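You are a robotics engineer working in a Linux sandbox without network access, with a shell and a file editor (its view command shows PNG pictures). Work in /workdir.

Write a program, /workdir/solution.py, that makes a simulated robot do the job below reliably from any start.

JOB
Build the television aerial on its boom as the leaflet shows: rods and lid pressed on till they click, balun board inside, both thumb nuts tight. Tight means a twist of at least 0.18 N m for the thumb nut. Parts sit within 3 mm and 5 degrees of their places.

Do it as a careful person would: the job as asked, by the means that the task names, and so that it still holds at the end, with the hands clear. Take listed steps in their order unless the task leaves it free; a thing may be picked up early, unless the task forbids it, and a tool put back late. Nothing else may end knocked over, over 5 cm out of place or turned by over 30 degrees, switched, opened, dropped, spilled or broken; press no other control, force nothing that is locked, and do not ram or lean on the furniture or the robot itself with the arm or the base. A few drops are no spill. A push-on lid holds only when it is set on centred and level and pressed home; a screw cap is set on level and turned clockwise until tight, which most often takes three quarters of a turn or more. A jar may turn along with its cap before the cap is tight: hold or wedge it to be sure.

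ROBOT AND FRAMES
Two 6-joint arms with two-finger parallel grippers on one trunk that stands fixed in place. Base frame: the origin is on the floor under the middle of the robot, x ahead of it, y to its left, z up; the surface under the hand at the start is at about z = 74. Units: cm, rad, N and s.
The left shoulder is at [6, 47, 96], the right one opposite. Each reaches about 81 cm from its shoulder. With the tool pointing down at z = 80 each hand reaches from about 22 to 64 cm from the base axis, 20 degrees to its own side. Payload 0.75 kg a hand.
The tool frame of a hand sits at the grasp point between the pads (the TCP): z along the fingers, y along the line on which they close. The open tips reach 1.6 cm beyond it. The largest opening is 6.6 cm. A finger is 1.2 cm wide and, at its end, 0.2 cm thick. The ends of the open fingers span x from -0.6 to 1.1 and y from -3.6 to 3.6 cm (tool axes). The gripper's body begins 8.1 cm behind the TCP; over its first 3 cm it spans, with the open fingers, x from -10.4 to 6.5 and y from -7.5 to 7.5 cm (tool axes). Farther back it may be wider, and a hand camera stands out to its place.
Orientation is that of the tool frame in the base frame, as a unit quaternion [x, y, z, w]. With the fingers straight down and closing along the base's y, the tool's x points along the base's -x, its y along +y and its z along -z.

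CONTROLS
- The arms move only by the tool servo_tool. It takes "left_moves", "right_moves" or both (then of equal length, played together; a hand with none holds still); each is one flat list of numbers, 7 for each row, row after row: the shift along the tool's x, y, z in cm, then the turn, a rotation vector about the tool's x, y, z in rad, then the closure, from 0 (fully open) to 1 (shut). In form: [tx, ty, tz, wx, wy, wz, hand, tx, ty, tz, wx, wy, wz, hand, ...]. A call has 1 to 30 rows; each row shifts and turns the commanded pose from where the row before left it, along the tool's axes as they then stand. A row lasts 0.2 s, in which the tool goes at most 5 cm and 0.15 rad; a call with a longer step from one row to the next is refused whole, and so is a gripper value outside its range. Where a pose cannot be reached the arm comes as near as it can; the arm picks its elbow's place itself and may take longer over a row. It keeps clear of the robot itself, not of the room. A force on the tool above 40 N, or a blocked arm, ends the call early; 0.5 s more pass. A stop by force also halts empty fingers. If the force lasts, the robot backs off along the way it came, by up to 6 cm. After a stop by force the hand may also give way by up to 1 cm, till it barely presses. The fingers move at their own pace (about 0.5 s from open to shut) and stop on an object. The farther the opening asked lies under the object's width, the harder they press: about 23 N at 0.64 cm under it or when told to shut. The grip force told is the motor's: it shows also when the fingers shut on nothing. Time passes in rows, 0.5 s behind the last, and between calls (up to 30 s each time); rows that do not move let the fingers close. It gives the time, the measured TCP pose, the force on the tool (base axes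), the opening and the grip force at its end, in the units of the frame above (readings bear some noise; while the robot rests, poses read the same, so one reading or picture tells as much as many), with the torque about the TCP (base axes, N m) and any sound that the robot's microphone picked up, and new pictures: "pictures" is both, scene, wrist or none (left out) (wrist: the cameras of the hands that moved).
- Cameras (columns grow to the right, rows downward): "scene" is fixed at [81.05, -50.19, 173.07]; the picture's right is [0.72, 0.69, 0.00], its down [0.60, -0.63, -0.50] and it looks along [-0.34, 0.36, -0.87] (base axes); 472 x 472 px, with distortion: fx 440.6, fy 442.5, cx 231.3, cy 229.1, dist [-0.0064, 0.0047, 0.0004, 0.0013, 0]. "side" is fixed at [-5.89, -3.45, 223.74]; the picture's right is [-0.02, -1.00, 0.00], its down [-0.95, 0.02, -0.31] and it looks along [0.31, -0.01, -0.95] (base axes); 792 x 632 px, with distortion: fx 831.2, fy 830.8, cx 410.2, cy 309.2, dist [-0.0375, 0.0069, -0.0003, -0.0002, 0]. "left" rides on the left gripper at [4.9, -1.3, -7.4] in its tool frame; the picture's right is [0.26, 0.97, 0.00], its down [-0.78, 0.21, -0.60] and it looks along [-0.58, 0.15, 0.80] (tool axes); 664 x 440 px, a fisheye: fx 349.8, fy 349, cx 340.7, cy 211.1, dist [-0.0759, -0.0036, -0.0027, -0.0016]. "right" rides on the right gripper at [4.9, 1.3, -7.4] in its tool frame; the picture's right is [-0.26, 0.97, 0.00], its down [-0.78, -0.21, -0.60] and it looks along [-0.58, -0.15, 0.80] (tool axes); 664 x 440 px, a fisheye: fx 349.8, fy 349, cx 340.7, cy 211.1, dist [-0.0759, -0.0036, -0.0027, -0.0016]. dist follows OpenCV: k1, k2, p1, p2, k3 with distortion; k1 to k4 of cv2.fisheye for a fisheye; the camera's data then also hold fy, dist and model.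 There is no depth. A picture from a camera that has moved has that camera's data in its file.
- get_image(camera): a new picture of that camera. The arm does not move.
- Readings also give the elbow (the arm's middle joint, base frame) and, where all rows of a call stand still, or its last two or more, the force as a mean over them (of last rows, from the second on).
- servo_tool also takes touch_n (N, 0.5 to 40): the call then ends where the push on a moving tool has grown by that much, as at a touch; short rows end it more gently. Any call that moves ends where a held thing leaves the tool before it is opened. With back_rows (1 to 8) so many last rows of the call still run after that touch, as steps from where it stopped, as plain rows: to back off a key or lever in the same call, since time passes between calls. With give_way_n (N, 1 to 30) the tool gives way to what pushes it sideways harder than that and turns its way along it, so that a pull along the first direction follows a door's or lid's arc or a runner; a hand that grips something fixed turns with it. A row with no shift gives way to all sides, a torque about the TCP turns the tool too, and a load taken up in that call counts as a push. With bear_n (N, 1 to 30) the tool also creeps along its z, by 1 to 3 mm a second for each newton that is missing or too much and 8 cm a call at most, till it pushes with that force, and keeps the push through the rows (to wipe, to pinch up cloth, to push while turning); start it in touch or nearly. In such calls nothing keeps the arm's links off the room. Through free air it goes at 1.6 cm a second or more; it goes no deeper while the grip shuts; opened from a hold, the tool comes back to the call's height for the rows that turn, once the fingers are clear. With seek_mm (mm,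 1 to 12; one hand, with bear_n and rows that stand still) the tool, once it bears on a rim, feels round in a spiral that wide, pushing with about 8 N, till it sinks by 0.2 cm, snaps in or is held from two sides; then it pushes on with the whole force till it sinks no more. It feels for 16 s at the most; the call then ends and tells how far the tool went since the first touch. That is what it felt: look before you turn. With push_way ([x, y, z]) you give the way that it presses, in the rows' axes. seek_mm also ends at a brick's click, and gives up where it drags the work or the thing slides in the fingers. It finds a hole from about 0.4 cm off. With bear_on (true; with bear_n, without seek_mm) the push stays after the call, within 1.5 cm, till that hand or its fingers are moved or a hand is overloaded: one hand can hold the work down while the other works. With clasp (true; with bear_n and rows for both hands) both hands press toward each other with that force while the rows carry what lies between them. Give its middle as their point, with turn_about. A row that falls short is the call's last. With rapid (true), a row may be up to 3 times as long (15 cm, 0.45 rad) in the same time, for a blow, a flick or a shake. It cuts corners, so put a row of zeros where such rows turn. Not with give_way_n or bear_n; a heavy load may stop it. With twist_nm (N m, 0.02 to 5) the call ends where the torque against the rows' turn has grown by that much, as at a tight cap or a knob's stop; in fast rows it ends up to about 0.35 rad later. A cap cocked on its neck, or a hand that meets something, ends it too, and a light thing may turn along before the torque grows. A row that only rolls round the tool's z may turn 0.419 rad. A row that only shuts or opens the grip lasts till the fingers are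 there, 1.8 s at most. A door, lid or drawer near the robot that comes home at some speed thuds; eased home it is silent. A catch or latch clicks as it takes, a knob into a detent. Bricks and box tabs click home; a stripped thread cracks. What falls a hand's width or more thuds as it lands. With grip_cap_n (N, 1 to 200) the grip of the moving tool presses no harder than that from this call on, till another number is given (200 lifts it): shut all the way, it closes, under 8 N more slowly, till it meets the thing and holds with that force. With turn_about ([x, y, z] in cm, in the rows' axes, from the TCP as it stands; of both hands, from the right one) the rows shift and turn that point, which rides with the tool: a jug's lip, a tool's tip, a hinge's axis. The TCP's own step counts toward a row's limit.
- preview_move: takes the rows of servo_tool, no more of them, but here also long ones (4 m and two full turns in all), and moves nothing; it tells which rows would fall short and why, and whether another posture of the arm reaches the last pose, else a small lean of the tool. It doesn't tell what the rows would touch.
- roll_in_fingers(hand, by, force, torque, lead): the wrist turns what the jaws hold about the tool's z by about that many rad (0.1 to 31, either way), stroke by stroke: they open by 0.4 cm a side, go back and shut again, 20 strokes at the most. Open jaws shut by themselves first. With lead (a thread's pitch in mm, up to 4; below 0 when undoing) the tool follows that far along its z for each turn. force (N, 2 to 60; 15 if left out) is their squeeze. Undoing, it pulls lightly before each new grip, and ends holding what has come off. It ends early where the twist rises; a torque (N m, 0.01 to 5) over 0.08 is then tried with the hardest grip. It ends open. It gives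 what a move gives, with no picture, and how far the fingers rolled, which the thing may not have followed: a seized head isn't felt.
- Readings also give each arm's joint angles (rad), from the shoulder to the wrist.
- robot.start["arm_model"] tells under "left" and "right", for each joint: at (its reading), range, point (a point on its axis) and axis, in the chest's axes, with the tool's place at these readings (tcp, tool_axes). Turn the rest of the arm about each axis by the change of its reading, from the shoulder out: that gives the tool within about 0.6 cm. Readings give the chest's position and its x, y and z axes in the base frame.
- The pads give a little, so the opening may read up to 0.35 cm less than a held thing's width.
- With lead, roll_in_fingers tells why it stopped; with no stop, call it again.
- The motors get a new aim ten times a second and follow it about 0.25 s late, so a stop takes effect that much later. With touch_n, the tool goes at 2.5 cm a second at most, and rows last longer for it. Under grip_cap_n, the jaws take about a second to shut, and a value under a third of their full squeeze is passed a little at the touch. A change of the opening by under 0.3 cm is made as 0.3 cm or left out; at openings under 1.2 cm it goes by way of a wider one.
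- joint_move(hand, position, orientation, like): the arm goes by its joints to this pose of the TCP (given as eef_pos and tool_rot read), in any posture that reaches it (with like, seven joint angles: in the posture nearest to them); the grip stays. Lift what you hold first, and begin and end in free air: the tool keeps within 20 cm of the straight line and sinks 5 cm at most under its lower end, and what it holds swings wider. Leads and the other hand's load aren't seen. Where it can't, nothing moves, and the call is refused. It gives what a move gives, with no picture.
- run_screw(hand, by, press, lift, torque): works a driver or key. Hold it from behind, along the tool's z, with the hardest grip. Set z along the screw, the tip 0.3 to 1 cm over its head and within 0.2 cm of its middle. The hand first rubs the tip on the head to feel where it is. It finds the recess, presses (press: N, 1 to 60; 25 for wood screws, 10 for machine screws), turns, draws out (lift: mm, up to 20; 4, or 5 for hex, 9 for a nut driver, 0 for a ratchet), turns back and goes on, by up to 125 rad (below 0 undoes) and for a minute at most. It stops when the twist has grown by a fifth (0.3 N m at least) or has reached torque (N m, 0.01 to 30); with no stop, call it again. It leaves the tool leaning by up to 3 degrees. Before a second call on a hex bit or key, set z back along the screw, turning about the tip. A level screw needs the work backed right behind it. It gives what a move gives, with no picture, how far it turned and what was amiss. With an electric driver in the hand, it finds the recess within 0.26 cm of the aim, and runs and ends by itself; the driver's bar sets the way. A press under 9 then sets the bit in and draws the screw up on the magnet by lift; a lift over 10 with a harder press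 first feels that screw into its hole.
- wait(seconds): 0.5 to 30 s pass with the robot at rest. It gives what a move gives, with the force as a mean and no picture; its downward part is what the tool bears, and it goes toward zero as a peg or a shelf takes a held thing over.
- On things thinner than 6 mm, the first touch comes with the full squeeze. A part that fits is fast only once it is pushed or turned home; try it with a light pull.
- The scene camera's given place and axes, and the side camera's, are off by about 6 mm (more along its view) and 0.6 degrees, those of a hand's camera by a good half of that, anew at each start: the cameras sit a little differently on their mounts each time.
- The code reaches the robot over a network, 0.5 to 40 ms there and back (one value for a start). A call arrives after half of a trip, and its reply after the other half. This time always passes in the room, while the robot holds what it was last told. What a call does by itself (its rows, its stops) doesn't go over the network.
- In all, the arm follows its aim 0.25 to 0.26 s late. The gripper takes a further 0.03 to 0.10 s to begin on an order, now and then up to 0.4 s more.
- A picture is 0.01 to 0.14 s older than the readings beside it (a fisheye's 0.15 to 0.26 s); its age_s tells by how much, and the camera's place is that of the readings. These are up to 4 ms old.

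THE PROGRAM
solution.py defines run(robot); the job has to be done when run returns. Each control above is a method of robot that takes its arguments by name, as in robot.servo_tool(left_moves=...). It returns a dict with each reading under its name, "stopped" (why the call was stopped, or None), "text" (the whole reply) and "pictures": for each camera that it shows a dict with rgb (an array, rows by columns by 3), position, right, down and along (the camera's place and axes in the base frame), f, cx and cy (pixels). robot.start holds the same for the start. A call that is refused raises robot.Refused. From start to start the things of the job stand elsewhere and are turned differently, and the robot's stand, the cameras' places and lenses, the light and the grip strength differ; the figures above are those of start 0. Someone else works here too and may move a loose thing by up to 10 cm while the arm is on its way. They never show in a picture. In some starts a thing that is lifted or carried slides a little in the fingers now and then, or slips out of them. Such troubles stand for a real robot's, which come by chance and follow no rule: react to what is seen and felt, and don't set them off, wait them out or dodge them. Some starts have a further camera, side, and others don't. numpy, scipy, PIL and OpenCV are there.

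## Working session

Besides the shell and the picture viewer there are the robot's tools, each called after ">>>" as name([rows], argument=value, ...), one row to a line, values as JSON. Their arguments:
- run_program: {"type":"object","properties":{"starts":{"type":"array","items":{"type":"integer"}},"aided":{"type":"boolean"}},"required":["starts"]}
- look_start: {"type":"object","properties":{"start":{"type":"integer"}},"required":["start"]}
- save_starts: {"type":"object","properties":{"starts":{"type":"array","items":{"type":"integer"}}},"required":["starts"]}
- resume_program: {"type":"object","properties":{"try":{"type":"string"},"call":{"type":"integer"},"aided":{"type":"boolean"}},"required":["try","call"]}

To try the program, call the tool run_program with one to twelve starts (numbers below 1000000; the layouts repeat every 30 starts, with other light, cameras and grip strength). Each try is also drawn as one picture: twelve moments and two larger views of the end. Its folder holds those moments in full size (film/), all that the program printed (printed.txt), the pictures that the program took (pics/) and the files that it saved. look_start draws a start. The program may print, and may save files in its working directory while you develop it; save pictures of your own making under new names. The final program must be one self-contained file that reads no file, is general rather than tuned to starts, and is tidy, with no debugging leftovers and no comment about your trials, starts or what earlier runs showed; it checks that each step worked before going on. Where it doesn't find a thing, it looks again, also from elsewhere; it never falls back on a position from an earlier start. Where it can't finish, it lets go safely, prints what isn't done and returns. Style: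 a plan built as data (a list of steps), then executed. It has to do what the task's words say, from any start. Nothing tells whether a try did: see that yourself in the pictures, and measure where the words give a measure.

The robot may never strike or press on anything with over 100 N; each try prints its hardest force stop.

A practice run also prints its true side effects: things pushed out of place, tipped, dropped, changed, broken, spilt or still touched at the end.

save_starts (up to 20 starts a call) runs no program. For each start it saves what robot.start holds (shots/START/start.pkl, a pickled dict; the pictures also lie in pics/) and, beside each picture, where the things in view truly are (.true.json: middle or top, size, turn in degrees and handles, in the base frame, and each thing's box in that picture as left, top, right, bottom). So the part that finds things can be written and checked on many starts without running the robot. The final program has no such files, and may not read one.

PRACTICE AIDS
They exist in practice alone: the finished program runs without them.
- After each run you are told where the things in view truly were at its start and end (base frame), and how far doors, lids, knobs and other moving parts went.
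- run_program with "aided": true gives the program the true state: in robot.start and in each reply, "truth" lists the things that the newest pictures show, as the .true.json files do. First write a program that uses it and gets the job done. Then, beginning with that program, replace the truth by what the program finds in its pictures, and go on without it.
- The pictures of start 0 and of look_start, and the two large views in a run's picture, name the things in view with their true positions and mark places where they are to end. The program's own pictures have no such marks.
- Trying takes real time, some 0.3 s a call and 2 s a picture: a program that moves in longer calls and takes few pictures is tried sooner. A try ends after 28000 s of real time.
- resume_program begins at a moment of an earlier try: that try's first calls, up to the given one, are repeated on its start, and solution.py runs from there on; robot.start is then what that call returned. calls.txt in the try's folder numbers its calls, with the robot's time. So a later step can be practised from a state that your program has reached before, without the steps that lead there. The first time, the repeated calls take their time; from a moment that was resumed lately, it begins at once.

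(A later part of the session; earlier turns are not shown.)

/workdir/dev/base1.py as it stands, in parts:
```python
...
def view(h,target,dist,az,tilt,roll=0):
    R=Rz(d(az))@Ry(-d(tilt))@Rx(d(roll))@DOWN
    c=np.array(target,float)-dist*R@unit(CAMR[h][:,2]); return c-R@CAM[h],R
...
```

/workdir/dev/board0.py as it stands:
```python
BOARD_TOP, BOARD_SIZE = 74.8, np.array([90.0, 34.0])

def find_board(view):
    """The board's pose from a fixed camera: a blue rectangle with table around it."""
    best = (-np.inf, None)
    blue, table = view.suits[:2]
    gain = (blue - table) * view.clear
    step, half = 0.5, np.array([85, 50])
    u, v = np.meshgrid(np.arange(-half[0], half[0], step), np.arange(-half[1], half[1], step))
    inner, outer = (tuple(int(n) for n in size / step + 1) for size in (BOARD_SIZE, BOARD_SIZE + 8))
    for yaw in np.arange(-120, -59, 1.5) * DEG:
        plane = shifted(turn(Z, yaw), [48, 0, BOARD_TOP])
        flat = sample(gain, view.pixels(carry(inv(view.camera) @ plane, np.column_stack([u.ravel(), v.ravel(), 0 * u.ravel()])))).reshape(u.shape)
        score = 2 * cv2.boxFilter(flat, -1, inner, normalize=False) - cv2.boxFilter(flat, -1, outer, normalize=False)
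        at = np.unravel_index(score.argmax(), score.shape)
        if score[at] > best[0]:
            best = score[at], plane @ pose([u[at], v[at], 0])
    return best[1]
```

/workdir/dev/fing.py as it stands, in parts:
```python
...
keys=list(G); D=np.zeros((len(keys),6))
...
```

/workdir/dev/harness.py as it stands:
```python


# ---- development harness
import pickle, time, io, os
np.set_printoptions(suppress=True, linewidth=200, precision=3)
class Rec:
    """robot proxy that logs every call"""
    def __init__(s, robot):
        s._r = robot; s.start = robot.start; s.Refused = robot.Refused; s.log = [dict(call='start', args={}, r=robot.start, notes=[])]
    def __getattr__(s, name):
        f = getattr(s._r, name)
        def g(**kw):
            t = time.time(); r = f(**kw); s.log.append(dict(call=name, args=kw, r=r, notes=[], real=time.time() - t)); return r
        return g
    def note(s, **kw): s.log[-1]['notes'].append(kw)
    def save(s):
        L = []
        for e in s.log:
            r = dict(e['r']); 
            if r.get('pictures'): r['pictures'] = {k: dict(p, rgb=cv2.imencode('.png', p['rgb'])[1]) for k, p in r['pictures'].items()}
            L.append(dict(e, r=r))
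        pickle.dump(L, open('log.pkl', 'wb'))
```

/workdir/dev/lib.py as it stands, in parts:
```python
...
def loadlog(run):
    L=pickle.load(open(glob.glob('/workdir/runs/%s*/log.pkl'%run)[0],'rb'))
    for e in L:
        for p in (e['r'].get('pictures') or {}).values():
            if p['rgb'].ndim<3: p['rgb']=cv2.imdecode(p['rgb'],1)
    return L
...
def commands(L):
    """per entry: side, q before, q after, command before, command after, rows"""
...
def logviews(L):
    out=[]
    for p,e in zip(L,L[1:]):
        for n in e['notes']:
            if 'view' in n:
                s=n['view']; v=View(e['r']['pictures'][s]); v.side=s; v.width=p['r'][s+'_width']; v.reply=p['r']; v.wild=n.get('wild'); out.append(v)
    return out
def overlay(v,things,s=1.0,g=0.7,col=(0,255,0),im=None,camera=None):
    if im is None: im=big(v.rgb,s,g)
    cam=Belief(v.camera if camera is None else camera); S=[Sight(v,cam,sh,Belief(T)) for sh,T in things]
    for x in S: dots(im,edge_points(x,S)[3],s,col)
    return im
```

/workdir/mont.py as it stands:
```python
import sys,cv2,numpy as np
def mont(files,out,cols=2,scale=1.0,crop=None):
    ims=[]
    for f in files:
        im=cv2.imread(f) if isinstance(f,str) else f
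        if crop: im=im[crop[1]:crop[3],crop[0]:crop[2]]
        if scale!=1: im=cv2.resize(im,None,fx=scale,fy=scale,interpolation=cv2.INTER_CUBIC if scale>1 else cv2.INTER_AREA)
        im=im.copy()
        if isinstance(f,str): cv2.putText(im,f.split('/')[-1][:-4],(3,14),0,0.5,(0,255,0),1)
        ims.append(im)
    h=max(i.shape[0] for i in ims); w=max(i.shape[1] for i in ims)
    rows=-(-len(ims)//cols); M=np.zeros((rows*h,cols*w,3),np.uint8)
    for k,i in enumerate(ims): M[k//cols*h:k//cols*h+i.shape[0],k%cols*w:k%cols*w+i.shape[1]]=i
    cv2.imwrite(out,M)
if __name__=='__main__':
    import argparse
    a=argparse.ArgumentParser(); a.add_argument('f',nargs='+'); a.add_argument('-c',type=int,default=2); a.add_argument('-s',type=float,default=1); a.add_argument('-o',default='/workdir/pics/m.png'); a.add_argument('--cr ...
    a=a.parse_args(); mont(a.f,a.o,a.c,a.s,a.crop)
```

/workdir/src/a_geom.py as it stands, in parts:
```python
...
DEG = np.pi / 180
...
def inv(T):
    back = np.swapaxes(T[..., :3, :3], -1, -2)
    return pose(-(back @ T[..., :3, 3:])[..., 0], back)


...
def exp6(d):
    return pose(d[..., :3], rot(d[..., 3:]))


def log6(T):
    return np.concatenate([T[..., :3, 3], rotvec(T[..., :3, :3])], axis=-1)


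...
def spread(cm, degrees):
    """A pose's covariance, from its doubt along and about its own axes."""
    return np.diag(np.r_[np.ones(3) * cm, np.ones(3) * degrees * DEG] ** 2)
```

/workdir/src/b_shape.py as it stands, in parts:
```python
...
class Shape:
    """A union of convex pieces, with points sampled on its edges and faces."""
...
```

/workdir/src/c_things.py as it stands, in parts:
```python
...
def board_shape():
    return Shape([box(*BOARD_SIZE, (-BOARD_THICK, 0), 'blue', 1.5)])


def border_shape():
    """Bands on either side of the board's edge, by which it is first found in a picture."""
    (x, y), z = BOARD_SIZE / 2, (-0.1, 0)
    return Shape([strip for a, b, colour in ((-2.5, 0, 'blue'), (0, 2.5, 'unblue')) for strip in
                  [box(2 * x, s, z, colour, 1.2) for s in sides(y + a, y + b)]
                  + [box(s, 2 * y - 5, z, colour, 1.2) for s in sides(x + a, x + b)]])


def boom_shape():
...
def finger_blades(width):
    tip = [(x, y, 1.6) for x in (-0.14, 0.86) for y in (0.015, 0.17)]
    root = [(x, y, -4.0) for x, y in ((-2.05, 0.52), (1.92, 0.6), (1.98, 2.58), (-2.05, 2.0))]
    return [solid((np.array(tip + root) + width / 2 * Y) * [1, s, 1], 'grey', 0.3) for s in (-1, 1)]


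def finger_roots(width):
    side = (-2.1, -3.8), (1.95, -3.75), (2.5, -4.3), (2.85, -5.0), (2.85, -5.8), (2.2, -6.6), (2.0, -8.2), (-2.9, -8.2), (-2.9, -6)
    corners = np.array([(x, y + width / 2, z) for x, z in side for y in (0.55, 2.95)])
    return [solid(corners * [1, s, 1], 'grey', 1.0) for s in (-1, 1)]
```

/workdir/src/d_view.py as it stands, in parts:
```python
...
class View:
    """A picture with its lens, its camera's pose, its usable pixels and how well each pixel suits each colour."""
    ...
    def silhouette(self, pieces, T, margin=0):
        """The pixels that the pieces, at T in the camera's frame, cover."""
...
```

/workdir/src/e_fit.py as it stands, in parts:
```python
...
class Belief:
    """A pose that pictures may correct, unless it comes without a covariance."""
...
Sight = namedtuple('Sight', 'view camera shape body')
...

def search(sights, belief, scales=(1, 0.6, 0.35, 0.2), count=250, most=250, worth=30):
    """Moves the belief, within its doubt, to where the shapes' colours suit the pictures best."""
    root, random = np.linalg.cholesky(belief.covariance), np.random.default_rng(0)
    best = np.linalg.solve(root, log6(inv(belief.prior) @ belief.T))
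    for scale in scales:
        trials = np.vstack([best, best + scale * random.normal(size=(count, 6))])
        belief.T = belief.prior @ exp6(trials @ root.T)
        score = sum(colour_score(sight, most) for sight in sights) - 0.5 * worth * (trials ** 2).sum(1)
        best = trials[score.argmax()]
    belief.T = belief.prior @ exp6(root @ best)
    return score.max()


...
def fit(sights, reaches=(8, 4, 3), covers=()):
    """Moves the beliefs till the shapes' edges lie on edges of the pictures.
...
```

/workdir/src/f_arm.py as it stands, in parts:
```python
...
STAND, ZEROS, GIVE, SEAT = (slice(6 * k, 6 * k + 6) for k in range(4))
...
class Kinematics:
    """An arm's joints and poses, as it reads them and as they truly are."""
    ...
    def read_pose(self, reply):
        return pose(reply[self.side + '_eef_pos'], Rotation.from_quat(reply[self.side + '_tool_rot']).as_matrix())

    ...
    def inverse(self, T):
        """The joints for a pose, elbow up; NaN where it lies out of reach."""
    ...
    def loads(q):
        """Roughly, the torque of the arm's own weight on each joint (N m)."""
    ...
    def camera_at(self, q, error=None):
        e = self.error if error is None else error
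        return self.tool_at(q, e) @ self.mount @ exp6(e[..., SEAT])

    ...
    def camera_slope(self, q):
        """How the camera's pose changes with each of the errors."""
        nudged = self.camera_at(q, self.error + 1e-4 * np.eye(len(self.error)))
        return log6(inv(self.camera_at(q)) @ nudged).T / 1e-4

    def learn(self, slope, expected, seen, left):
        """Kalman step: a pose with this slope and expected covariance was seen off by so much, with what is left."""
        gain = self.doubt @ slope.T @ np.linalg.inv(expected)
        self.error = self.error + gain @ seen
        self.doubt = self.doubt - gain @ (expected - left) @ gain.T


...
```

```bash
cd /workdir && ls runs/005_start0/pics/*.png | wc -l && python3 mont.py $(ls runs/005_start0/pics/*left.png | sed -n '2~3p' | head -12) -c 3 -s 0.7
```

```text
65
```

View /workdir/pics/m.png

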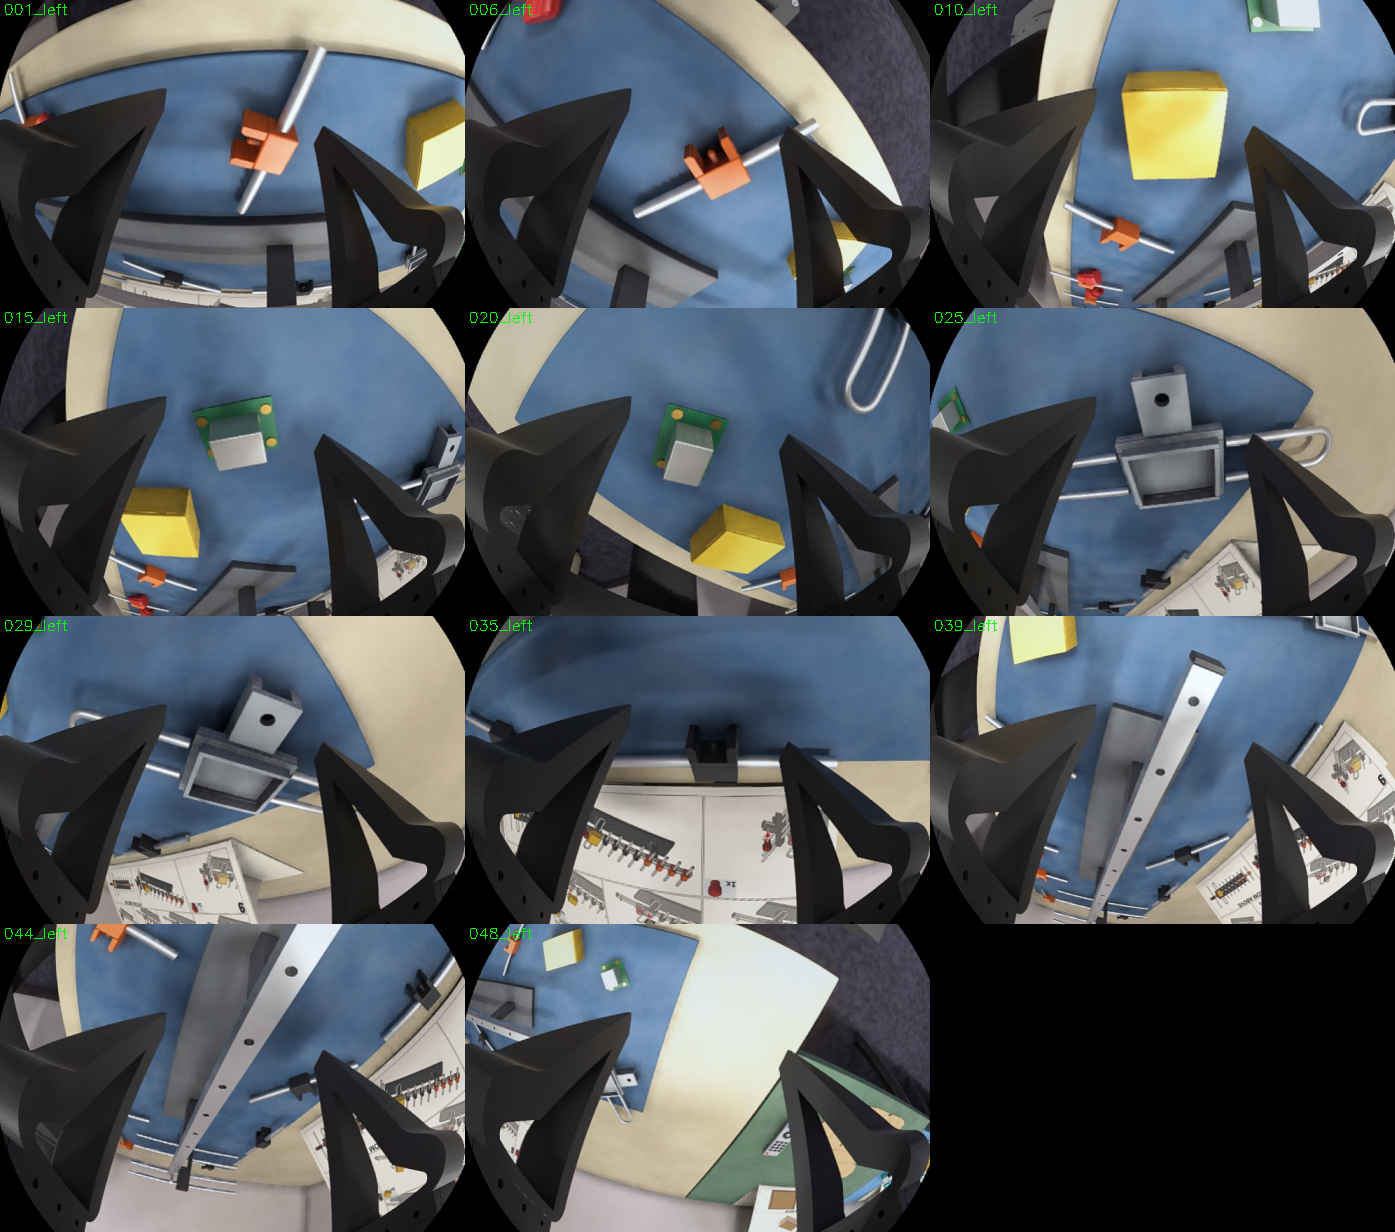

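```bash
cd /workdir && cat dev/fing.py | head -60 && python3 - <<'E'
exec(open('dev/lib.py').read())
L=loadlog('008_start3')
V=logviews(L)
print(len(V),[ (v.side,round(v.width,1),v.wild) for v in V])
print(L[0]['r'].keys())
print(L[0]['r']['truth'] if 'truth' in L[0]['r'] else None)
E
```

```text
exec(open('/workdir/dev/lib.py').read())
from scipy.optimize import least_squares
from scipy.sparse import lil_matrix
NOM={s:frame([4.86,y*1.28,-7.43],[-0.776,-y*0.206,-0.596],[-0.577,-y*0.154,0.802]) for s,y in(('left',-1),('right',1))}
G={}; M={'left':[],'right':[]}
for k in range(30):
    S=loadstart(k)
    for s in NOM: G[k,s]=[(View(S['pictures'][s]),S[s+'_width'])]; M[s].append(log6(inv(NOM[s])@Kinematics(S,s).mount))
for s in NOM: NOM[s]=NOM[s]@exp6(np.mean(M[s],0)); print(s,NOM[s])
for k in(0,3,6,7):
    L=loadlog('008_start%d'%k)
    for p,e in zip(L,L[1:]):
        for n in e['notes']:
            if 'view' in n: G[k,n['view']].append((View(e['r']['pictures'][n['view']]),p['r'][n['view']+'_width']))
for g in G.values():
    for v,w in g: v.suits=v.suits[7:8]*0+1
# params: tip xa xb, inner0, thick ; at z=-4: xa_in, xb_in, toe_a, toe_b, xb_out, y_out
P=np.array([-0.35,0.85,0.0,0.2,-2.0,2.0,0.55,0.55,2.0,2.2])
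def lines(P,w,sg):
    y=w/2
    A=[((P[0],y+P[2],1.6),(P[4],y+P[6],-4)),((P[1],y+P[2],1.6),(P[5],y+P[7],-4)),((P[1],y+P[2]+P[3],1.6),(P[8],y+P[9],-4)),((P[0],y+P[2],1.6),(P[1],y+P[2],1.6))]
    return np.array(A)*[1,sg,1]
keys=list(G); D=np.zeros((len(keys),6))
for reach in(14,10,6,4,3,3):
    obs=[]
    for gi,key in enumerate(keys):
        C=NOM[key[1]]@exp6(D[gi])
        for v,w in G[key]:
            for sg in(-1,1):
                for li,(a,b) in enumerate(lines(P,w,sg)):
                    if li==1 and reach>5: continue
                    t=np.linspace(0.04,0.92,16)[:,None] if li<3 else np.linspace(.2,.8,4)[:,None]; p=carry(inv(C),a+(b-a)*t); uv=v.pixels(p); n=unit((v.pixels(carry(inv(C),a+(b-a)*(t+.01)))-uv)[:,::-1]*[1,-1])
                    eye=C[:3,3]
                    if li in(0,3) and sg*eye[1]>w/2-0.3: continue
                    o,st=v.edges_across(uv,n,reach,np.zeros(len(uv),int),np.zeros(len(uv),bool)); st=st*np.exp(-.5*(o/reach*1.5)**2); j=st.argmax(1); o=o[np.arange(len(o)),j]; ok=st.max(1)>0.2
                    if ok.any():
                        for r in v.rays((uv+o[:,None]*n)[ok]): obs.append(np.r_[gi,w,sg,li,r,1/np.sqrt(len(G[key]))])
    O=np.array(obs); gi=O[:,0].astype(int); li=O[:,3].astype(int); N=np.array([NOM[k[1]] for k in keys])
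    def res(x):
        P,D=x[:10],x[10:].reshape(-1,6); C=(N@exp6(D))[gi]; l=lines(P,0,1)[li]+O[:,1,None,None]/2*Y; l[:,:,1]*=O[:,2,None]
        n=unit(np.cross(l[:,0]-C[:,:3,3],l[:,1]-C[:,:3,3])); r=(n*np.einsum('nij,nj->ni',C[:,:3,:3],O[:,4:7])).sum(1)*350
        sc=reach/4; r=r/np.sqrt(1+np.abs(r)/sc)**1.5
        return np.r_[r*O[:,7]**.5,(D/[.2,.2,.2,.006,.006,.006]).ravel()*1.0,(P[2]-0)/0.1]
    sp=lil_matrix((len(O)+6*len(keys)+1,10+6*len(keys))); sp[:len(O),:10]=1; sp[-1,2]=1
    for j in range(6): sp[np.arange(len(O)),10+6*gi+j]=1
    for j in range(6*len(keys)): sp[len(O)+j,10+j]=1
    s=least_squares(res,np.r_[P,D.ravel()],jac_sparsity=sp,x_scale='jac',max_nfev=15); P,D=s.x[:10],s.x[10:].reshape(-1,6)
    print(reach,len(O),P,[np.median(np.abs(s.fun[:len(O)][li==j])).round(2) for j in range(4) if (li==j).any()],D.mean(0),D.std(0),flush=True)
pickle.dump((P,dict(zip(keys,D)),NOM),open('/workdir/dev/fing.pkl','wb'))
for k in [(0,'left'),(0,'right')]: print(D[keys.index(k)]*[1,1,1,57,57,57])
ims=[]
for key,j in(((7,'left'),0),((7,'left'),2),((7,'right'),5),((3,'right'),7)):
    v,w=G[key][j]; C=NOM[key[1]]@exp6(D[keys.index(key)]); im=big(v.rgb,1.2,0.6)
    for sg in(-1,1):
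        for a,b in lines(P,w,sg): dots(im,v.pixels(carry(inv(C),np.linspace(a,b,15))),1.2)
    ims.append(im)
mont(ims,'/workdir/pics/m.png',2)
26 [('left', 6.6, 0), ('left', 3.3, 0), ('left', 6.6, 0), ('left', 5.0, 0), ('left', 2.0, 0), ('left', 6.6, 0), ('left', 1.0, 1), ('left', 6.6, 1), ('left', 3.3, 1), ('left', 6.6, 1), ('left', 5.0, 1), ('left', 2.0, 1), ('left', 6.6, 1), ('right', 6.6, 0), ('right', 3.3, 0), ('right', 6.6, 0), ('right', 5.0, 0), ('right', 2.0, 0), ('right', 6.6, 0), ('right', 1.0, 1), ('right', 6.6, 1), ('right', 3.3, 1), ('right', 6.6, 1), ('right', 5.0, 1), ('right', 2.0, 1), ('right', 6.6, 1)]
dict_keys(['stopped', 'text', 't', 'left_eef_pos', 'left_tool_rot', 'left_ft_force', 'left_wrist_torque', 'left_width', 'left_grip_force', 'left_joint angles', 'left_elbow', 'right_eef_pos', 'right_tool_rot', 'right_ft_force', 'right_wrist_torque', 'right_width', 'right_grip_force', 'right_joint angles', 'right_elbow', 'chest position', 'chest axes', 'truth', 'pictures', 'arm_model'])
[{'name': 'dipole', 'centre': [50.2, 26.4, 76.2], 'size': [8.2, 22.6, 2.8], 'yaw': 76.0, 'tilt': 0, 'foot_top_z': [74.8, 77.6]}, {'name': 'balun board', 'centre': [29.3, 31.9, 75.9], 'size': [3.5, 4.3, 2.2], 'yaw': -140.0, 'tilt': 0, 'foot_top_z': [74.8, 77.0]}, {'name': 'reflector grid', 'centre': [49.0, -47.3, 80.2], 'size': [6.7, 24.0, 10.9], 'yaw': -90.0, 'tilt': 0, 'foot_top_z': [74.8, 85.7]}, {'name': 'short director rod', 'centre': [33.4, 4.8, 75.7], 'size': [1.8, 12.5, 3.1], 'yaw': 22.0, 'tilt': 90, 'foot_top_z': [74.8, 76.6]}, {'name': 'short director rod', 'centre': [31.3, -26.5, 75.7], 'size': [1.8, 12.5, 3.1], 'yaw': -141.0, 'tilt': 90, 'foot_top_z': [74.8, 76.6]}, {'name': 'short director rod', 'centre': [38.1, -9.0, 75.7], 'size': [1.8, 12.5, 3.1], 'yaw': -174.0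, 'tilt': 90, 'foot_top_z': [74.8, 76.6]}, {'name': 'short director rod', 'centre': [32.7, -58.8, 75.4], 'size': [1.8, 12.5, 3.1], 'yaw': -90.0, 'tilt': 78, 'foot_top_z': [73.2, 77.6]}, {'name': 'long director rod', 'centre': [54.8, -3.7, 75.7], 'size': [1.8, 14.8, 3.1], 'yaw': 1.0, 'tilt': 90, 'foot_top_z': [74.8, 76.6]}, {'name': 'long director rod', 'centre': [59.7, -10.5, 76.3], 'size': [1.8, 14.8, 3.1], 'yaw': 0.0, 'tilt': 0, 'foot_top_z': [74.8, 77.9]}, {'name': 'long director rod', 'centre': [55.9, -32.1, 75.7], 'size': [1.8, 14.8, 3.1], 'yaw': -16.0, 'tilt': 90, 'foot_top_z': [74.8, 76.6]}, {'name': 'long director rod', 'centre': [54.0, -53.0, 76.3], 'size': [1.8, 14.8, 3.1], 'yaw': 90.0, 'tilt': 0, 'foot_top_z': [74.8, 77.9]}, {'name': 'dipole lid', 'centre': [29.9, 21.3, 76.1], 'size': [5.0, 5.8, 2.6], 'yaw': -65.0, 'tilt': 0, 'foot_top_z': [74.8, 77.4]}, {'name': 'thumb nut', 'centre': [29.6, -43.5, 76.1], 'size': [2.6, 2.6, 3.4], 'yaw': 39.0, 'tilt': 90, 'foot_top_z': [74.8, 77.4]}, {'name': 'thumb nut', 'centre': [39.3, -26.6, 76.1], 'size': [2.6, 2.6, 3.4], 'yaw': 174.0, 'tilt': 90, 'foot_top_z': [74.8, 77.4]}, {'name': 'aerial boom', 'centre': [46.0, -12.5, 80.0], 'size': [55.2, 8.0, 10.5], 'yaw': -90.0, 'tilt': 0, 'foot_top_z': [74.8, 85.3]}, {'name': 'blue job board', 'centre': [46.0, -12.5, 74.4], 'size': [90.0, 34.0, 0.8], 'yaw': -90.0, 'tilt': 0, 'foot_top_z': [74.0, 74.8]}]
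```

```bash
cd /workdir && cat > dev/reg.py <<'E'
exec(open('/workdir/dev/lib.py').read()); exec(open('/workdir/dev/board0.py').read().replace('blue, table = view.suits[:2]\n    gain = (blue - table) * view.clear','gain = (2 * view.suits[0].astype(np.float32) - 1) * view.clear'))
BOARD,BORDER,BOOM=board_shape(),border_shape(),boom_shape()
def seat(arm,views):
    cam=Belief(arm.mount,spread([.2,.2,.4],0.25)); tool=Belief(np.eye(4))
    bl,ro=Shape(finger_blades(6.6)),Shape(finger_roots(6.6))
    s,n=fit([Sight(v,cam,bl,tool) for v in views],(30,18,10,5,3),[Sight(v,cam,ro,tool) for v in views])
    arm.error[SEAT]=log6(inv(arm.mount)@cam.T); arm.doubt[SEAT,SEAT]=cam.covariance+spread(0.02,0.05)
    return s
def register(arm,v,q,B,noise=spread(0.07,0.15),learn=True):
    slope=arm.camera_slope(q); expected=slope@arm.doubt@slope.T+noise
    cam=Belief(arm.camera_at(q),expected); body=Belief(B)
    doubt=np.sqrt(np.trace(expected[3:,3:])+np.trace(expected[:3,:3])/30**2)*350
    if doubt>10: search([Sight(v,cam,BORDER,body),Sight(v,cam,BOOM,body)],cam,most=400,worth=300)
    s,n=fit([Sight(v,cam,BOARD,body),Sight(v,cam,BOOM,body)],(12,8,5,3) if doubt>4 else (6,4,3))
    d=log6(inv(cam.prior)@cam.T)
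    if learn: arm.learn(slope,expected,d,cam.covariance)
    v.camera=cam.T
    return doubt,s,n,d,np.sqrt(np.diag(cam.covariance))
if __name__=='__main__':
  for k in map(int,sys.argv[1:]):
    L=loadlog('008_start%d'%k); V=logviews(L); S=L[0]['r']
    t=time.time(); B=find_board(View(S['pictures']['scene'])); print('board',B[:3,3],np.degrees(np.arctan2(B[1,0],B[0,0])),time.time()-t)
    ims=[]
    for s in('left','right'):
        arm=Kinematics(S,s); W=[v for v in V if v.side==s]
        t=time.time(); print(s,'seat',seat(arm,[v for v in W if v.width>6.5][:4]),arm.error[SEAT],time.time()-t)
        for v in W:
            v.q=arm.inverse(arm.read_pose(v.reply)); v.clear&=~v.silhouette(finger_blades(v.width)+finger_roots(v.width),inv(arm.mount@exp6(arm.error[SEAT])),4)
        for i,v in enumerate(W):
            t=time.time(); doubt,sup,n,d,sd=register(arm,v,v.q,B)
            print('%2d doubt %5.1f'%(i,doubt),sup.round(2),n.round(),'d',d[:3].round(2),(d[3:]/DEG).round(2),'sd',sd[:3].round(2),(sd[3:]/DEG).round(2),'%.2fs'%(time.time()-t))
            ims.append(overlay(v,[(BOARD,B),(BOOM,B)],0.5))
        print(arm.error[STAND][:3],arm.error[3:18]/DEG)
    mont(ims,'/workdir/pics/m.png',5)
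E
export OMP_NUM_THREADS=1; python3 dev/reg.py 3
```

```text
board [ 47.  -11.5  74.8] -89.99999999999999 0.1836540699005127
left seat [0.774 0.756 0.594 0.708] [ 0.003 -0.012 -0.752  0.002 -0.    -0.004] 0.04881429672241211
 0 doubt  60.5 [0.93 0.83] [107. 375.] d [ 1.42 -0.41 -0.28] [ 0.01  0.   -1.3 ] sd [0.1  0.09 0.06] [0.13 0.14 0.08] 0.10s
 1 doubt   8.9 [0.79 0.79] [ 64. 132.] d [-0.35  0.2  -0.07] [ 0.38 -0.08  0.01] sd [0.11 0.13 0.08] [0.22 0.19 0.14] 0.02s
 2 doubt   5.2 [0.8  0.83] [ 74. 152.] d [-0.22 -0.17 -0.16] [-0.32  0.46  0.18] sd [0.11 0.11 0.07] [0.18 0.16 0.11] 0.02s
 3 doubt   4.0 [0.79 0.75] [ 74. 336.] d [ 0.23 -0.01  0.  ] [-0.02 -0.39 -0.25] sd [0.07 0.07 0.06] [0.1  0.11 0.08] 0.02s
 4 doubt   3.0 [0.93 0.92] [ 86. 111.] d [ 0.13  0.05 -0.08] [-0.14 -0.04  0.01] sd [0.06 0.06 0.05] [0.12 0.1  0.13] 0.01s
 5 doubt   3.4 [1.   0.94] [ 64. 330.] d [-0.02 -0.04 -0.02] [ 0.24 -0.21  0.08] sd [0.04 0.07 0.05] [0.14 0.09 0.06] 0.01s
 6 doubt   3.6 [0.87 0.82] [109. 320.] d [ 0.09  0.16 -0.01] [ 0.1  -0.03 -0.02] sd [0.05 0.04 0.04] [0.1  0.08 0.05] 0.02s
 7 doubt   3.3 [0.98 0.77] [ 70. 170.] d [-0.16  0.02 -0.23] [ 0.34 -0.29 -0.23] sd [0.05 0.07 0.04] [0.12 0.11 0.14] 0.01s
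 8 doubt   2.8 [0.88 0.82] [127. 352.] d [0.04 0.08 0.01] [-0.15 -0.05  0.06] sd [0.05 0.04 0.04] [0.08 0.07 0.05] 0.02s
 9 doubt   2.5 [0.86 0.84] [123. 393.] d [0.12 0.12 0.14] [-0.1  -0.17  0.21] sd [0.05 0.03 0.04] [0.07 0.08 0.05] 0.02s
10 doubt   2.4 [0.91 0.87] [120. 366.] d [ 0.01  0.01 -0.08] [-0.06 -0.04 -0.09] sd [0.05 0.04 0.04] [0.07 0.08 0.05] 0.02s
11 doubt   2.5 [0.89 0.89] [ 81. 248.] d [-0.09 -0.02  0.08] [-0.16  0.01 -0.04] sd [0.04 0.05 0.05] [0.1  0.08 0.07] 0.01s
12 doubt   2.6 [0.89 0.74] [ 79. 239.] d [ 0.02  0.05 -0.12] [0.01 0.01 0.03] sd [0.05 0.05 0.04] [0.1  0.1  0.09] 0.02s
[0.986 1.378 0.212] [-0.277 -0.611  0.087 -0.27   1.387 -0.757  1.465  0.268  0.693  0.    -0.064  0.124 -0.278  0.202  0.   ]
right seat [0.66  0.63  0.638 0.642] [-0.5   -0.1    0.205  0.005  0.002  0.002] 0.05668973922729492
 0 doubt  59.0 [0.85 0.71] [141. 236.] d [-4.51 -0.45 -0.57] [-0.93 -1.77  1.47] sd [0.18 0.08 0.06] [0.13 0.19 0.1 ] 0.10s
 1 doubt   9.7 [0.53 0.  ] [54.  0.] d [ 1.12  0.56 -0.04] [0.21 0.21 0.23] sd [0.23 0.22 0.13] [0.35 0.3  0.22] 0.01s
 2 doubt   6.6 [0.62 0.61] [103. 164.] d [-0.06 -0.58 -0.07] [-0.55 -0.87 -0.18] sd [0.18 0.11 0.1 ] [0.17 0.22 0.1 ] 0.02s
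 3 doubt   5.6 [0.82 0.61] [ 89. 294.] d [-0.42  0.07 -0.07] [ 0.06 -0.08 -0.1 ] sd [0.1  0.15 0.08] [0.17 0.14 0.09] 0.02s
 4 doubt   3.8 [0.68 0.45] [84. 50.] d [-0.12 -0.05 -0.09] [-0.13  0.11  0.2 ] sd [0.11 0.11 0.07] [0.16 0.14 0.15] 0.01s
 5 doubt   3.6 [0.7  0.84] [ 88. 282.] d [ 0.11  0.09 -0.04] [ 0.17  0.29 -0.13] sd [0.05 0.13 0.07] [0.16 0.1  0.07] 0.01s
 6 doubt   4.6 [0.5  0.65] [109. 333.] d [-0.01  0.02  0.12] [ 0.07 -0.34  0.34] sd [0.12 0.05 0.06] [0.11 0.15 0.06] 0.02s
 7 doubt   3.2 [0.83 0.62] [ 79. 115.] d [ 0.16 -0.09 -0.06] [0.21 0.2  0.04] sd [0.08 0.08 0.05] [0.13 0.13 0.12] 0.01s
 8 doubt   3.1 [0.76 0.81] [ 49. 183.] d [0.07 0.01 0.1 ] [ 0.05  0.26 -0.03] sd [0.04 0.11 0.06] [0.17 0.1  0.07] 0.01s
 9 doubt   2.9 [0.74 0.72] [ 74. 256.] d [0.07 0.07 0.02] [-0.02 -0.06 -0.13] sd [0.09 0.09 0.04] [0.13 0.12 0.08] 0.01s
10 doubt   3.0 [0.71 0.8 ] [ 72. 362.] d [ 0.07 -0.03 -0.01] [0.13 0.02 0.08] sd [0.08 0.08 0.05] [0.13 0.11 0.06] 0.01s
11 doubt   2.7 [0.59 0.64] [ 92. 257.] d [0.07 0.05 0.03] [ 0.24  0.11 -0.04] sd [0.1  0.05 0.05] [0.11 0.13 0.07] 0.02s
12 doubt   2.9 [0.71 0.72] [ 79. 263.] d [-0.02 -0.03 -0.09] [ 0.15 -0.05 -0.19] sd [0.08 0.08 0.05] [0.13 0.11 0.07] 0.01s
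[ 0.916 -4.959  0.038] [ 0.03  -0.078  0.077  0.185 -0.365  0.288 -0.296 -0.481  2.356  0.     0.027 -0.047  0.185 -0.011  0.   ]
```

View /workdir/pics/m.png

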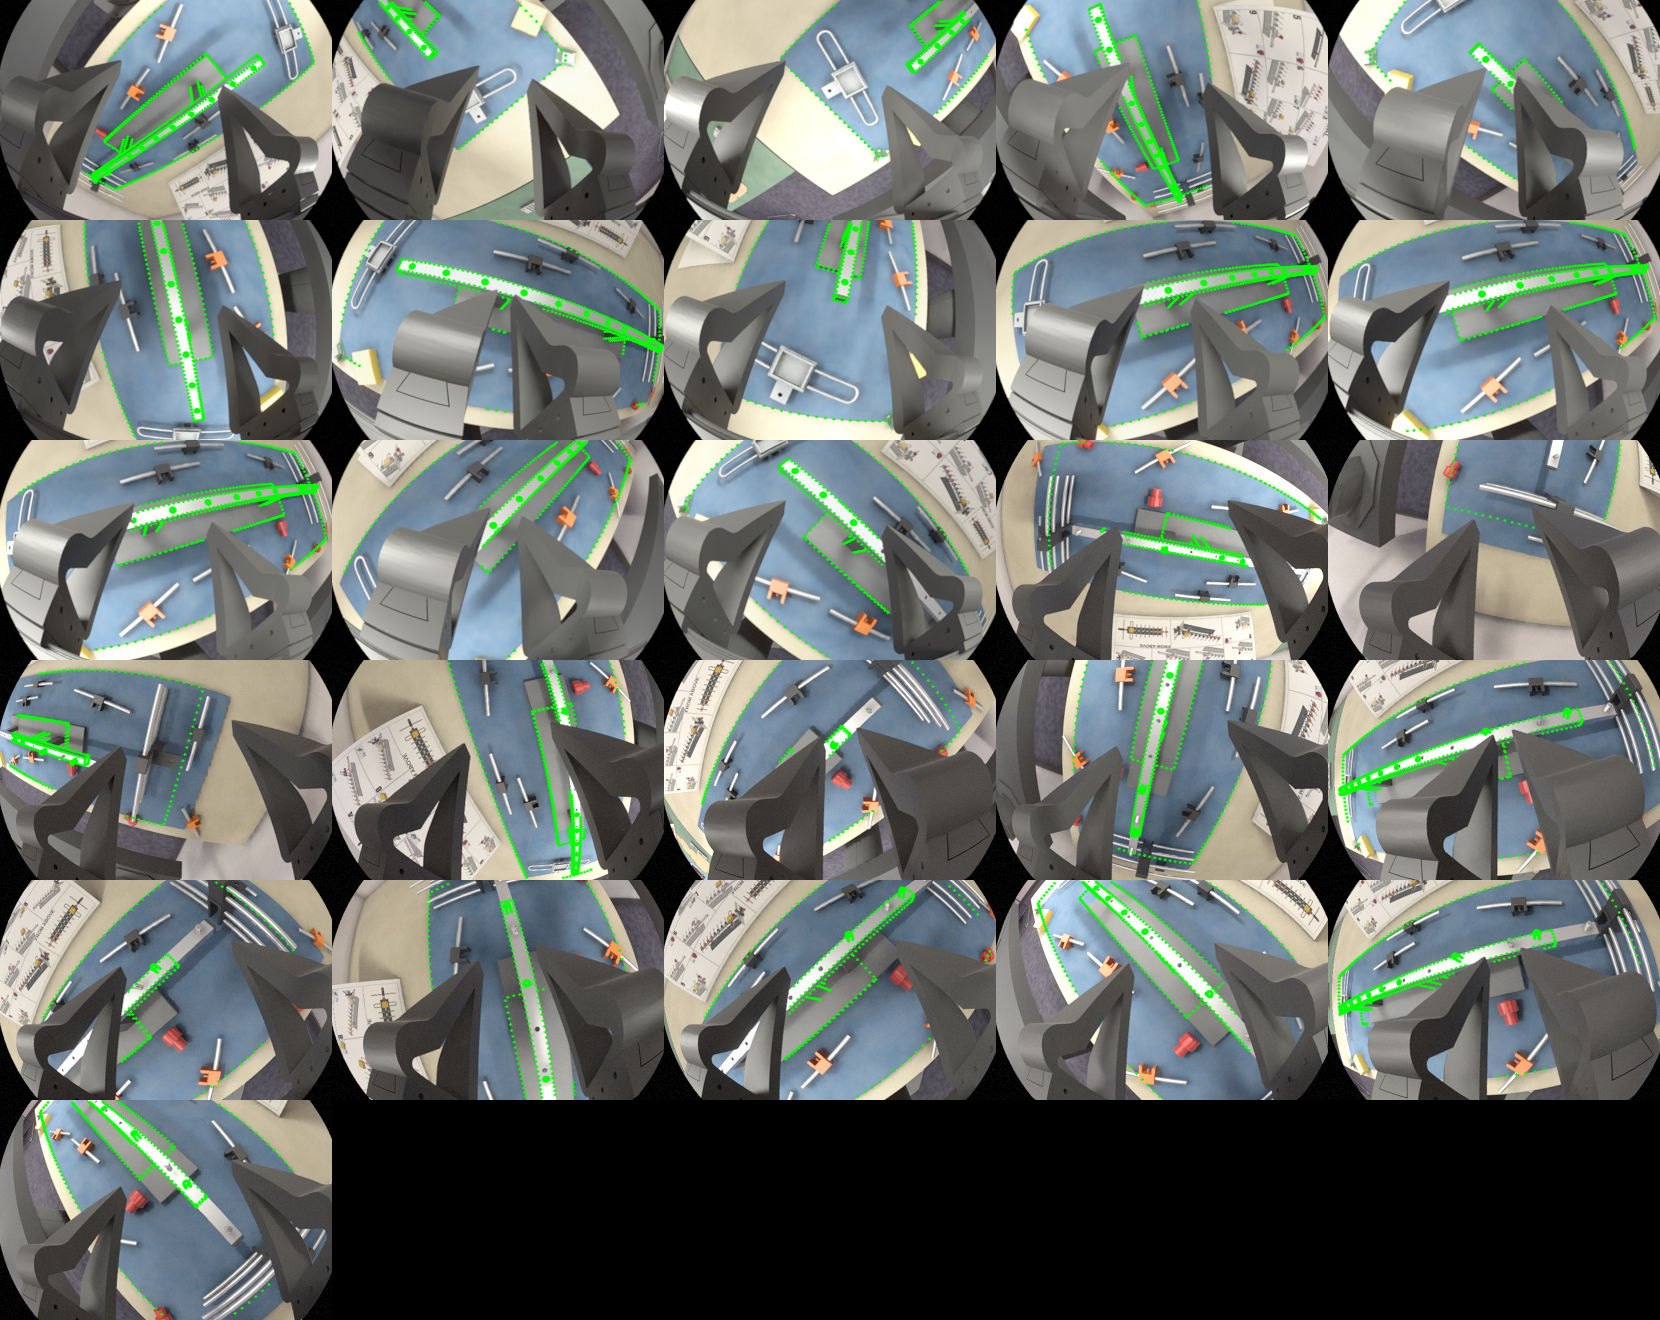

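```bash
cd /workdir
python3 - <<'E'
import re
s=open('/workdir/src/e_fit.py').read()
s=s.replace("def search(sights, belief, scales=(1, 0.6, 0.35, 0.2), count=250, most=250, worth=30):","def search(sights, belief, scales=(1, 0.6, 0.35, 0.2), count=250, most=250, worth=30, seed=0):").replace("default_rng(0)","default_rng(seed)")
open('/workdir/src/e_fit.py','w').write(s)
E
cat > dev/reg2.py <<'E'
__name__='x'; exec(open('/workdir/dev/reg.py').read())
def register(arm,v,q,B,noise=spread(0.07,0.15),seed=0,nudge=0):
    slope=arm.camera_slope(q); expected=slope@arm.doubt@slope.T+noise
    cam=Belief(arm.camera_at(q),expected); body=Belief(B)
    doubt=np.sqrt(np.trace(expected[3:,3:])+np.trace(expected[:3,:3])/30**2)*350
    if doubt>10: search([Sight(v,cam,BORDER,body),Sight(v,cam,BOOM,body)],cam,most=400,worth=300,seed=seed)
    s,n=fit([Sight(v,cam,BOARD,body),Sight(v,cam,BOOM,body)],(12,8,5,3) if doubt>4 else (6,4,3))
    d=log6(inv(cam.prior)@cam.T)
    arm.learn(slope,expected,d,cam.covariance)
    v.camera=cam.T
    return (2*s-1)@n,d
for k in map(int,sys.argv[1:]):
    L=loadlog('008_start%d'%k); V=logviews(L); S=L[0]['r']
    B=find_board(View(S['pictures']['scene'])); print('board',B[:3,3],np.degrees(np.arctan2(B[1,0],B[0,0])))
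    ims=[]; cams=[]
    for s in('left','right'):
        arm=Kinematics(S,s); W=[v for v in V if v.side==s]
        seat(arm,[v for v in W if v.width>6.5][:4])
        for v in W:
            v.q=arm.inverse(arm.read_pose(v.reply)); v.clear&=~v.silhouette(finger_blades(v.width)+finger_roots(v.width),inv(arm.mount@exp6(arm.error[SEAT])),4)
        e0,d0=arm.error.copy(),arm.doubt.copy(); res=[]; t=time.time()
        for h in range(12):
            arm.error,arm.doubt=e0.copy(),d0.copy(); order=np.roll(np.arange(6),h)[::1 if h<6 else -1]
            sc=sum(register(arm,W[i],W[i].q,B,seed=h)[0] for i in order)
            res.append((sc,arm.error.copy(),arm.doubt.copy()))
        print(s,[int(r[0]) for r in res],'%.1fs'%(time.time()-t))
        _,arm.error,arm.doubt=max(res,key=lambda r:r[0]); arm.doubt=arm.doubt*0.9+0.01*d0
        D=np.array([register(arm,v,v.q,B)[1] for v in W])
        print('  resid rms',np.sqrt((D[6:]**2).mean(0))*[1,1,1,57,57,57], arm.error[:3],arm.error[3:18]/DEG)
        for v in W: ims.append(overlay(v,[(BOARD,B),(BOOM,B)],0.5))
    pickle.dump((B,[v.camera for v in V],[v.clear for v in V]),open('/workdir/dev/reg%d.pkl'%k,'wb'))
    mont(ims,'/workdir/pics/m.png',5)
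E
export OMP_NUM_THREADS=1; python3 dev/reg2.py 0 6 7 3
```

```text
board [46.  -0.5 74.8] -89.99999999999999
left [1389, 1373, 1364, 1349, 1363, 1378, 561, 1357, 1354, 1376, 1387, 1375] 2.2s
  resid rms [0.06  0.032 0.127 0.112 0.114 0.159] [-0.854  2.092 -0.059] [-0.269 -0.044 -0.06   0.136  0.107 -0.188 -0.514 -2.175  6.153  0.    -0.    -0.04   0.364 -0.052  0.   ]
right [1274, 1214, -675, 1262, 1287, 1266, 1258, -384, 1259, 1268, 1272, 1316] 2.3s
  resid rms [0.089 0.052 0.094 0.175 0.131 0.132] [-0.231  2.433  0.006] [-0.374 -0.175  0.665  1.509 -0.07   0.08  -6.733 -0.184 -2.779  0.     0.031 -0.13   0.048 -0.124  0.   ]
board [52.  -0.5 74.8] -89.99999999999999
left [1246, 577, 1271, 1270, 1281, 1273, 1273, 1284, 1280, 1276, 1260, 1256] 2.0s
  resid rms [0.104 0.039 0.121 0.095 0.161 0.135] [ 0.891  1.983 -0.03 ] [-0.075 -0.306 -0.279  0.698  0.506  0.609 -2.666  0.002 -0.414  0.    -0.004 -0.28   0.2    0.289  0.   ]
right [798, 870, 1445, 1484, 1465, 1470, 1469, 1441, 1475, 1458, 1416, 1417] 2.3s
  resid rms [0.1   0.054 0.18  0.153 0.098 0.073] [0.9   1.948 0.13 ] [-0.019 -0.018  0.233  0.245  0.285 -0.266 -1.312 -0.247 -2.561  0.    -0.02   0.041 -0.178 -0.332  0.   ]
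board [50.5 -9.  74.8] -89.99999999999999
left [1328, 1348, 1360, 1363, 1332, 1374, 1304, 1351, 1357, 1337, 1344, 1327] 2.2s
  resid rms [0.122 0.088 0.243 0.16  0.226 0.236] [-1.169 -1.081 -0.243] [-0.325 -0.423 -0.015 -0.506  0.541  0.652  2.577 -1.954  2.468  0.    -0.066 -0.198  0.375 -0.409  0.   ]
right [1281, 1257, 1311, 1303, 1400, 1417, 1344, 1354, 1341, 1359, 1268, 1334] 2.3s
  resid rms [0.069 0.066 0.161 0.137 0.131 0.133] [-1.009 -1.923  0.148] [ 0.34  -0.547 -0.232 -0.485  0.076  0.489  2.577 -1.114 -6.421  0.     0.076 -0.225 -0.149  0.625  0.   ]
board [ 47.  -11.5  74.8] -89.99999999999999
left [1334, -1209, 1312, 1325, -199, 1335, 1321, 1348, 1350, -572, 1321, 1335] 2.2s
  resid rms [0.094 0.095 0.118 0.141 0.158 0.129] [1.068 1.372 0.136] [-0.4   -0.743  0.081 -0.218  1.247 -0.403  1.454  0.28   0.752  0.    -0.045  0.067 -0.17   0.114  0.   ]
right [632, 1300, 1263, 1263, 1253, 1240, 1268, 1261, 1279, 1290, 1285, 1304] 2.9s
  resid rms [0.065 0.047 0.061 0.209 0.121 0.207] [0.837 0.879 0.056] [-0.05  -0.08   0.071  0.167 -0.004  0.294 -0.307 -0.357  2.361  0.    -0.001 -0.132  0.137  0.32   0.   ]
```

```bash
cd /workdir && cat > /tmp/t.py <<'E'
__name__='x'; exec(open('/workdir/dev/reg.py').read())
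from scipy.optimize import least_squares
data=[]
for k in (0,3,6,7):
    L=loadlog('008_start%d'%k); V=logviews(L); S=L[0]['r']; B,C,M=pickle.load(open('/workdir/dev/reg%d.pkl'%k,'rb'))
    CM=commands(L)
    for s in('left','right'):
        arm=Kinematics(S,s); W=[(v,c,m) for v,c,m in zip(V,C,M) if v.side==s]; seat(arm,[v for v,c,m in W if v.width>6.5][:4])
        rows=[]
        for v,c,m in W:
            v.clear=m; cam=Belief(c,spread(1,2)); body=Belief(B)
            fit([Sight(v,cam,BOARD,body),Sight(v,cam,BOOM,body)],(4,3,3))
            q1=arm.inverse(arm.read_pose(v.reply)); q2=arm.inverse(v.camera@inv(arm.mount))
            cm=[x for x in CM if x['side']==s and np.abs(x['q']-q1).max()<1e-6][-1]
            rows.append((q1,q2,cam.T,np.linalg.cholesky(np.linalg.inv(cam.covariance+spread(.03,.05))).T,q1-cm['c']))
        data.append((arm,rows))
def trial(name,qi,extra,n,sig):
    out=[];ex=[]
    for arm,rows in data:
        e0=arm.error.copy(); sd=np.sqrt(np.diag(arm.doubt))+1e-9; sd[:2]=3
        def res(x):
            e=x[:24]; return np.concatenate([r[3]@log6(inv(r[2])@arm.camera_at(r[qi]+extra(arm,r,x[24:]),e)) for r in rows]+[(e-e0)/sd,x[24:]/sig])
        s=least_squares(res,np.r_[e0,np.zeros(n)],x_scale=np.r_[sd,np.ones(n)*sig]); out.append(2*s.cost); ex.append(s.x[24:])
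    print(name,np.round(out),sum(out))
    if n: print(np.array(ex).round(4)*1000)
trial('reply',0,lambda a,r,x:0,0,1)
trial('pic',1,lambda a,r,x:0,0,1)
trial('lag',1,lambda a,r,x:x*r[4]*100,6,0.005)
trial('signload',1,lambda a,r,x:x*np.tanh(a.loads(r[1])/0.05),6,0.005)
trial('scale',1,lambda a,r,x:x*(r[1]-np.array([0,0,1.5,0,1.3,0])),6,0.01)
E
export OMP_NUM_THREADS=1; python3 /tmp/t.py
```

```text
reply [148. 189. 181. 183. 147. 226. 545. 279.] 1899.024707046292
pic [160. 200. 202. 212. 165. 239. 555. 289.] 2021.192656591243
lag [108. 138. 164. 149. 106. 172. 316. 207.] 1359.5211612344613
[[ 0.9  0.4  2.5  3.8  3.6  2.6]
 [-0.5  1.8  2.7 -1.5  0.1  0.1]
 [ 1.2  1.   0.7 -0.8  0.1  0.1]
 [-0.6  0.1  0.6  0.3  6.4  2.4]
 [ 0.8  0.7  2.6  0.2  1.5  0.7]
 [ 0.7  1.6  0.3  1.5 -0.5  1.1]
 [ 0.5  0.9  3.8 -3.1  1.9 -2.1]
 [ 1.7  2.1  2.1  2.7  3.5  1.6]]
signload [160. 188. 199. 210. 164. 222. 538. 288.] 1968.8360296115043
[[-0.   0.  -0.3 -0.3 -0.9  0. ]
 [ 0.   0.1 -0.3 -0.8 -4.1  0. ]
 [-0.   1.2 -0.8  1.5  0.3  0. ]
 [ 0.   0.3  0.3  0.1  1.3  0. ]
 [ 0.   0.5  0.2 -0.1 -1.   0. ]
 [-0.   0.3 -0.2  3.8 -0.   0. ]
 [ 0.   1.   0.7  2.2 -2.9  0. ]
 [-0.   0.   0.3  0.3  0.5  0. ]]
scale [140. 180. 170. 170. 160. 218. 524. 273.] 1834.883694243205
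[[  2.5  -6.9   3.8  -5.3   0.9   0.4]
 [  5.5   8.7   3.4  -0.4  -1.7  -0.3]
 [  8.3  -0.6   4.    4.6   4.5  -1.2]
 [  4.6   0.6   3.7   0.4  -3.   -0.5]
 [  4.2   5.6   1.1  -3.2  -0.1   0.3]
 [  4.6  -1.6   1.8  -1.4   3.9  -0.8]
 [  0.4  -9.2  -0.1 -10.6  -3.    0.7]
 [  2.8  13.6   1.6  -5.    0.5  -0.6]]
```

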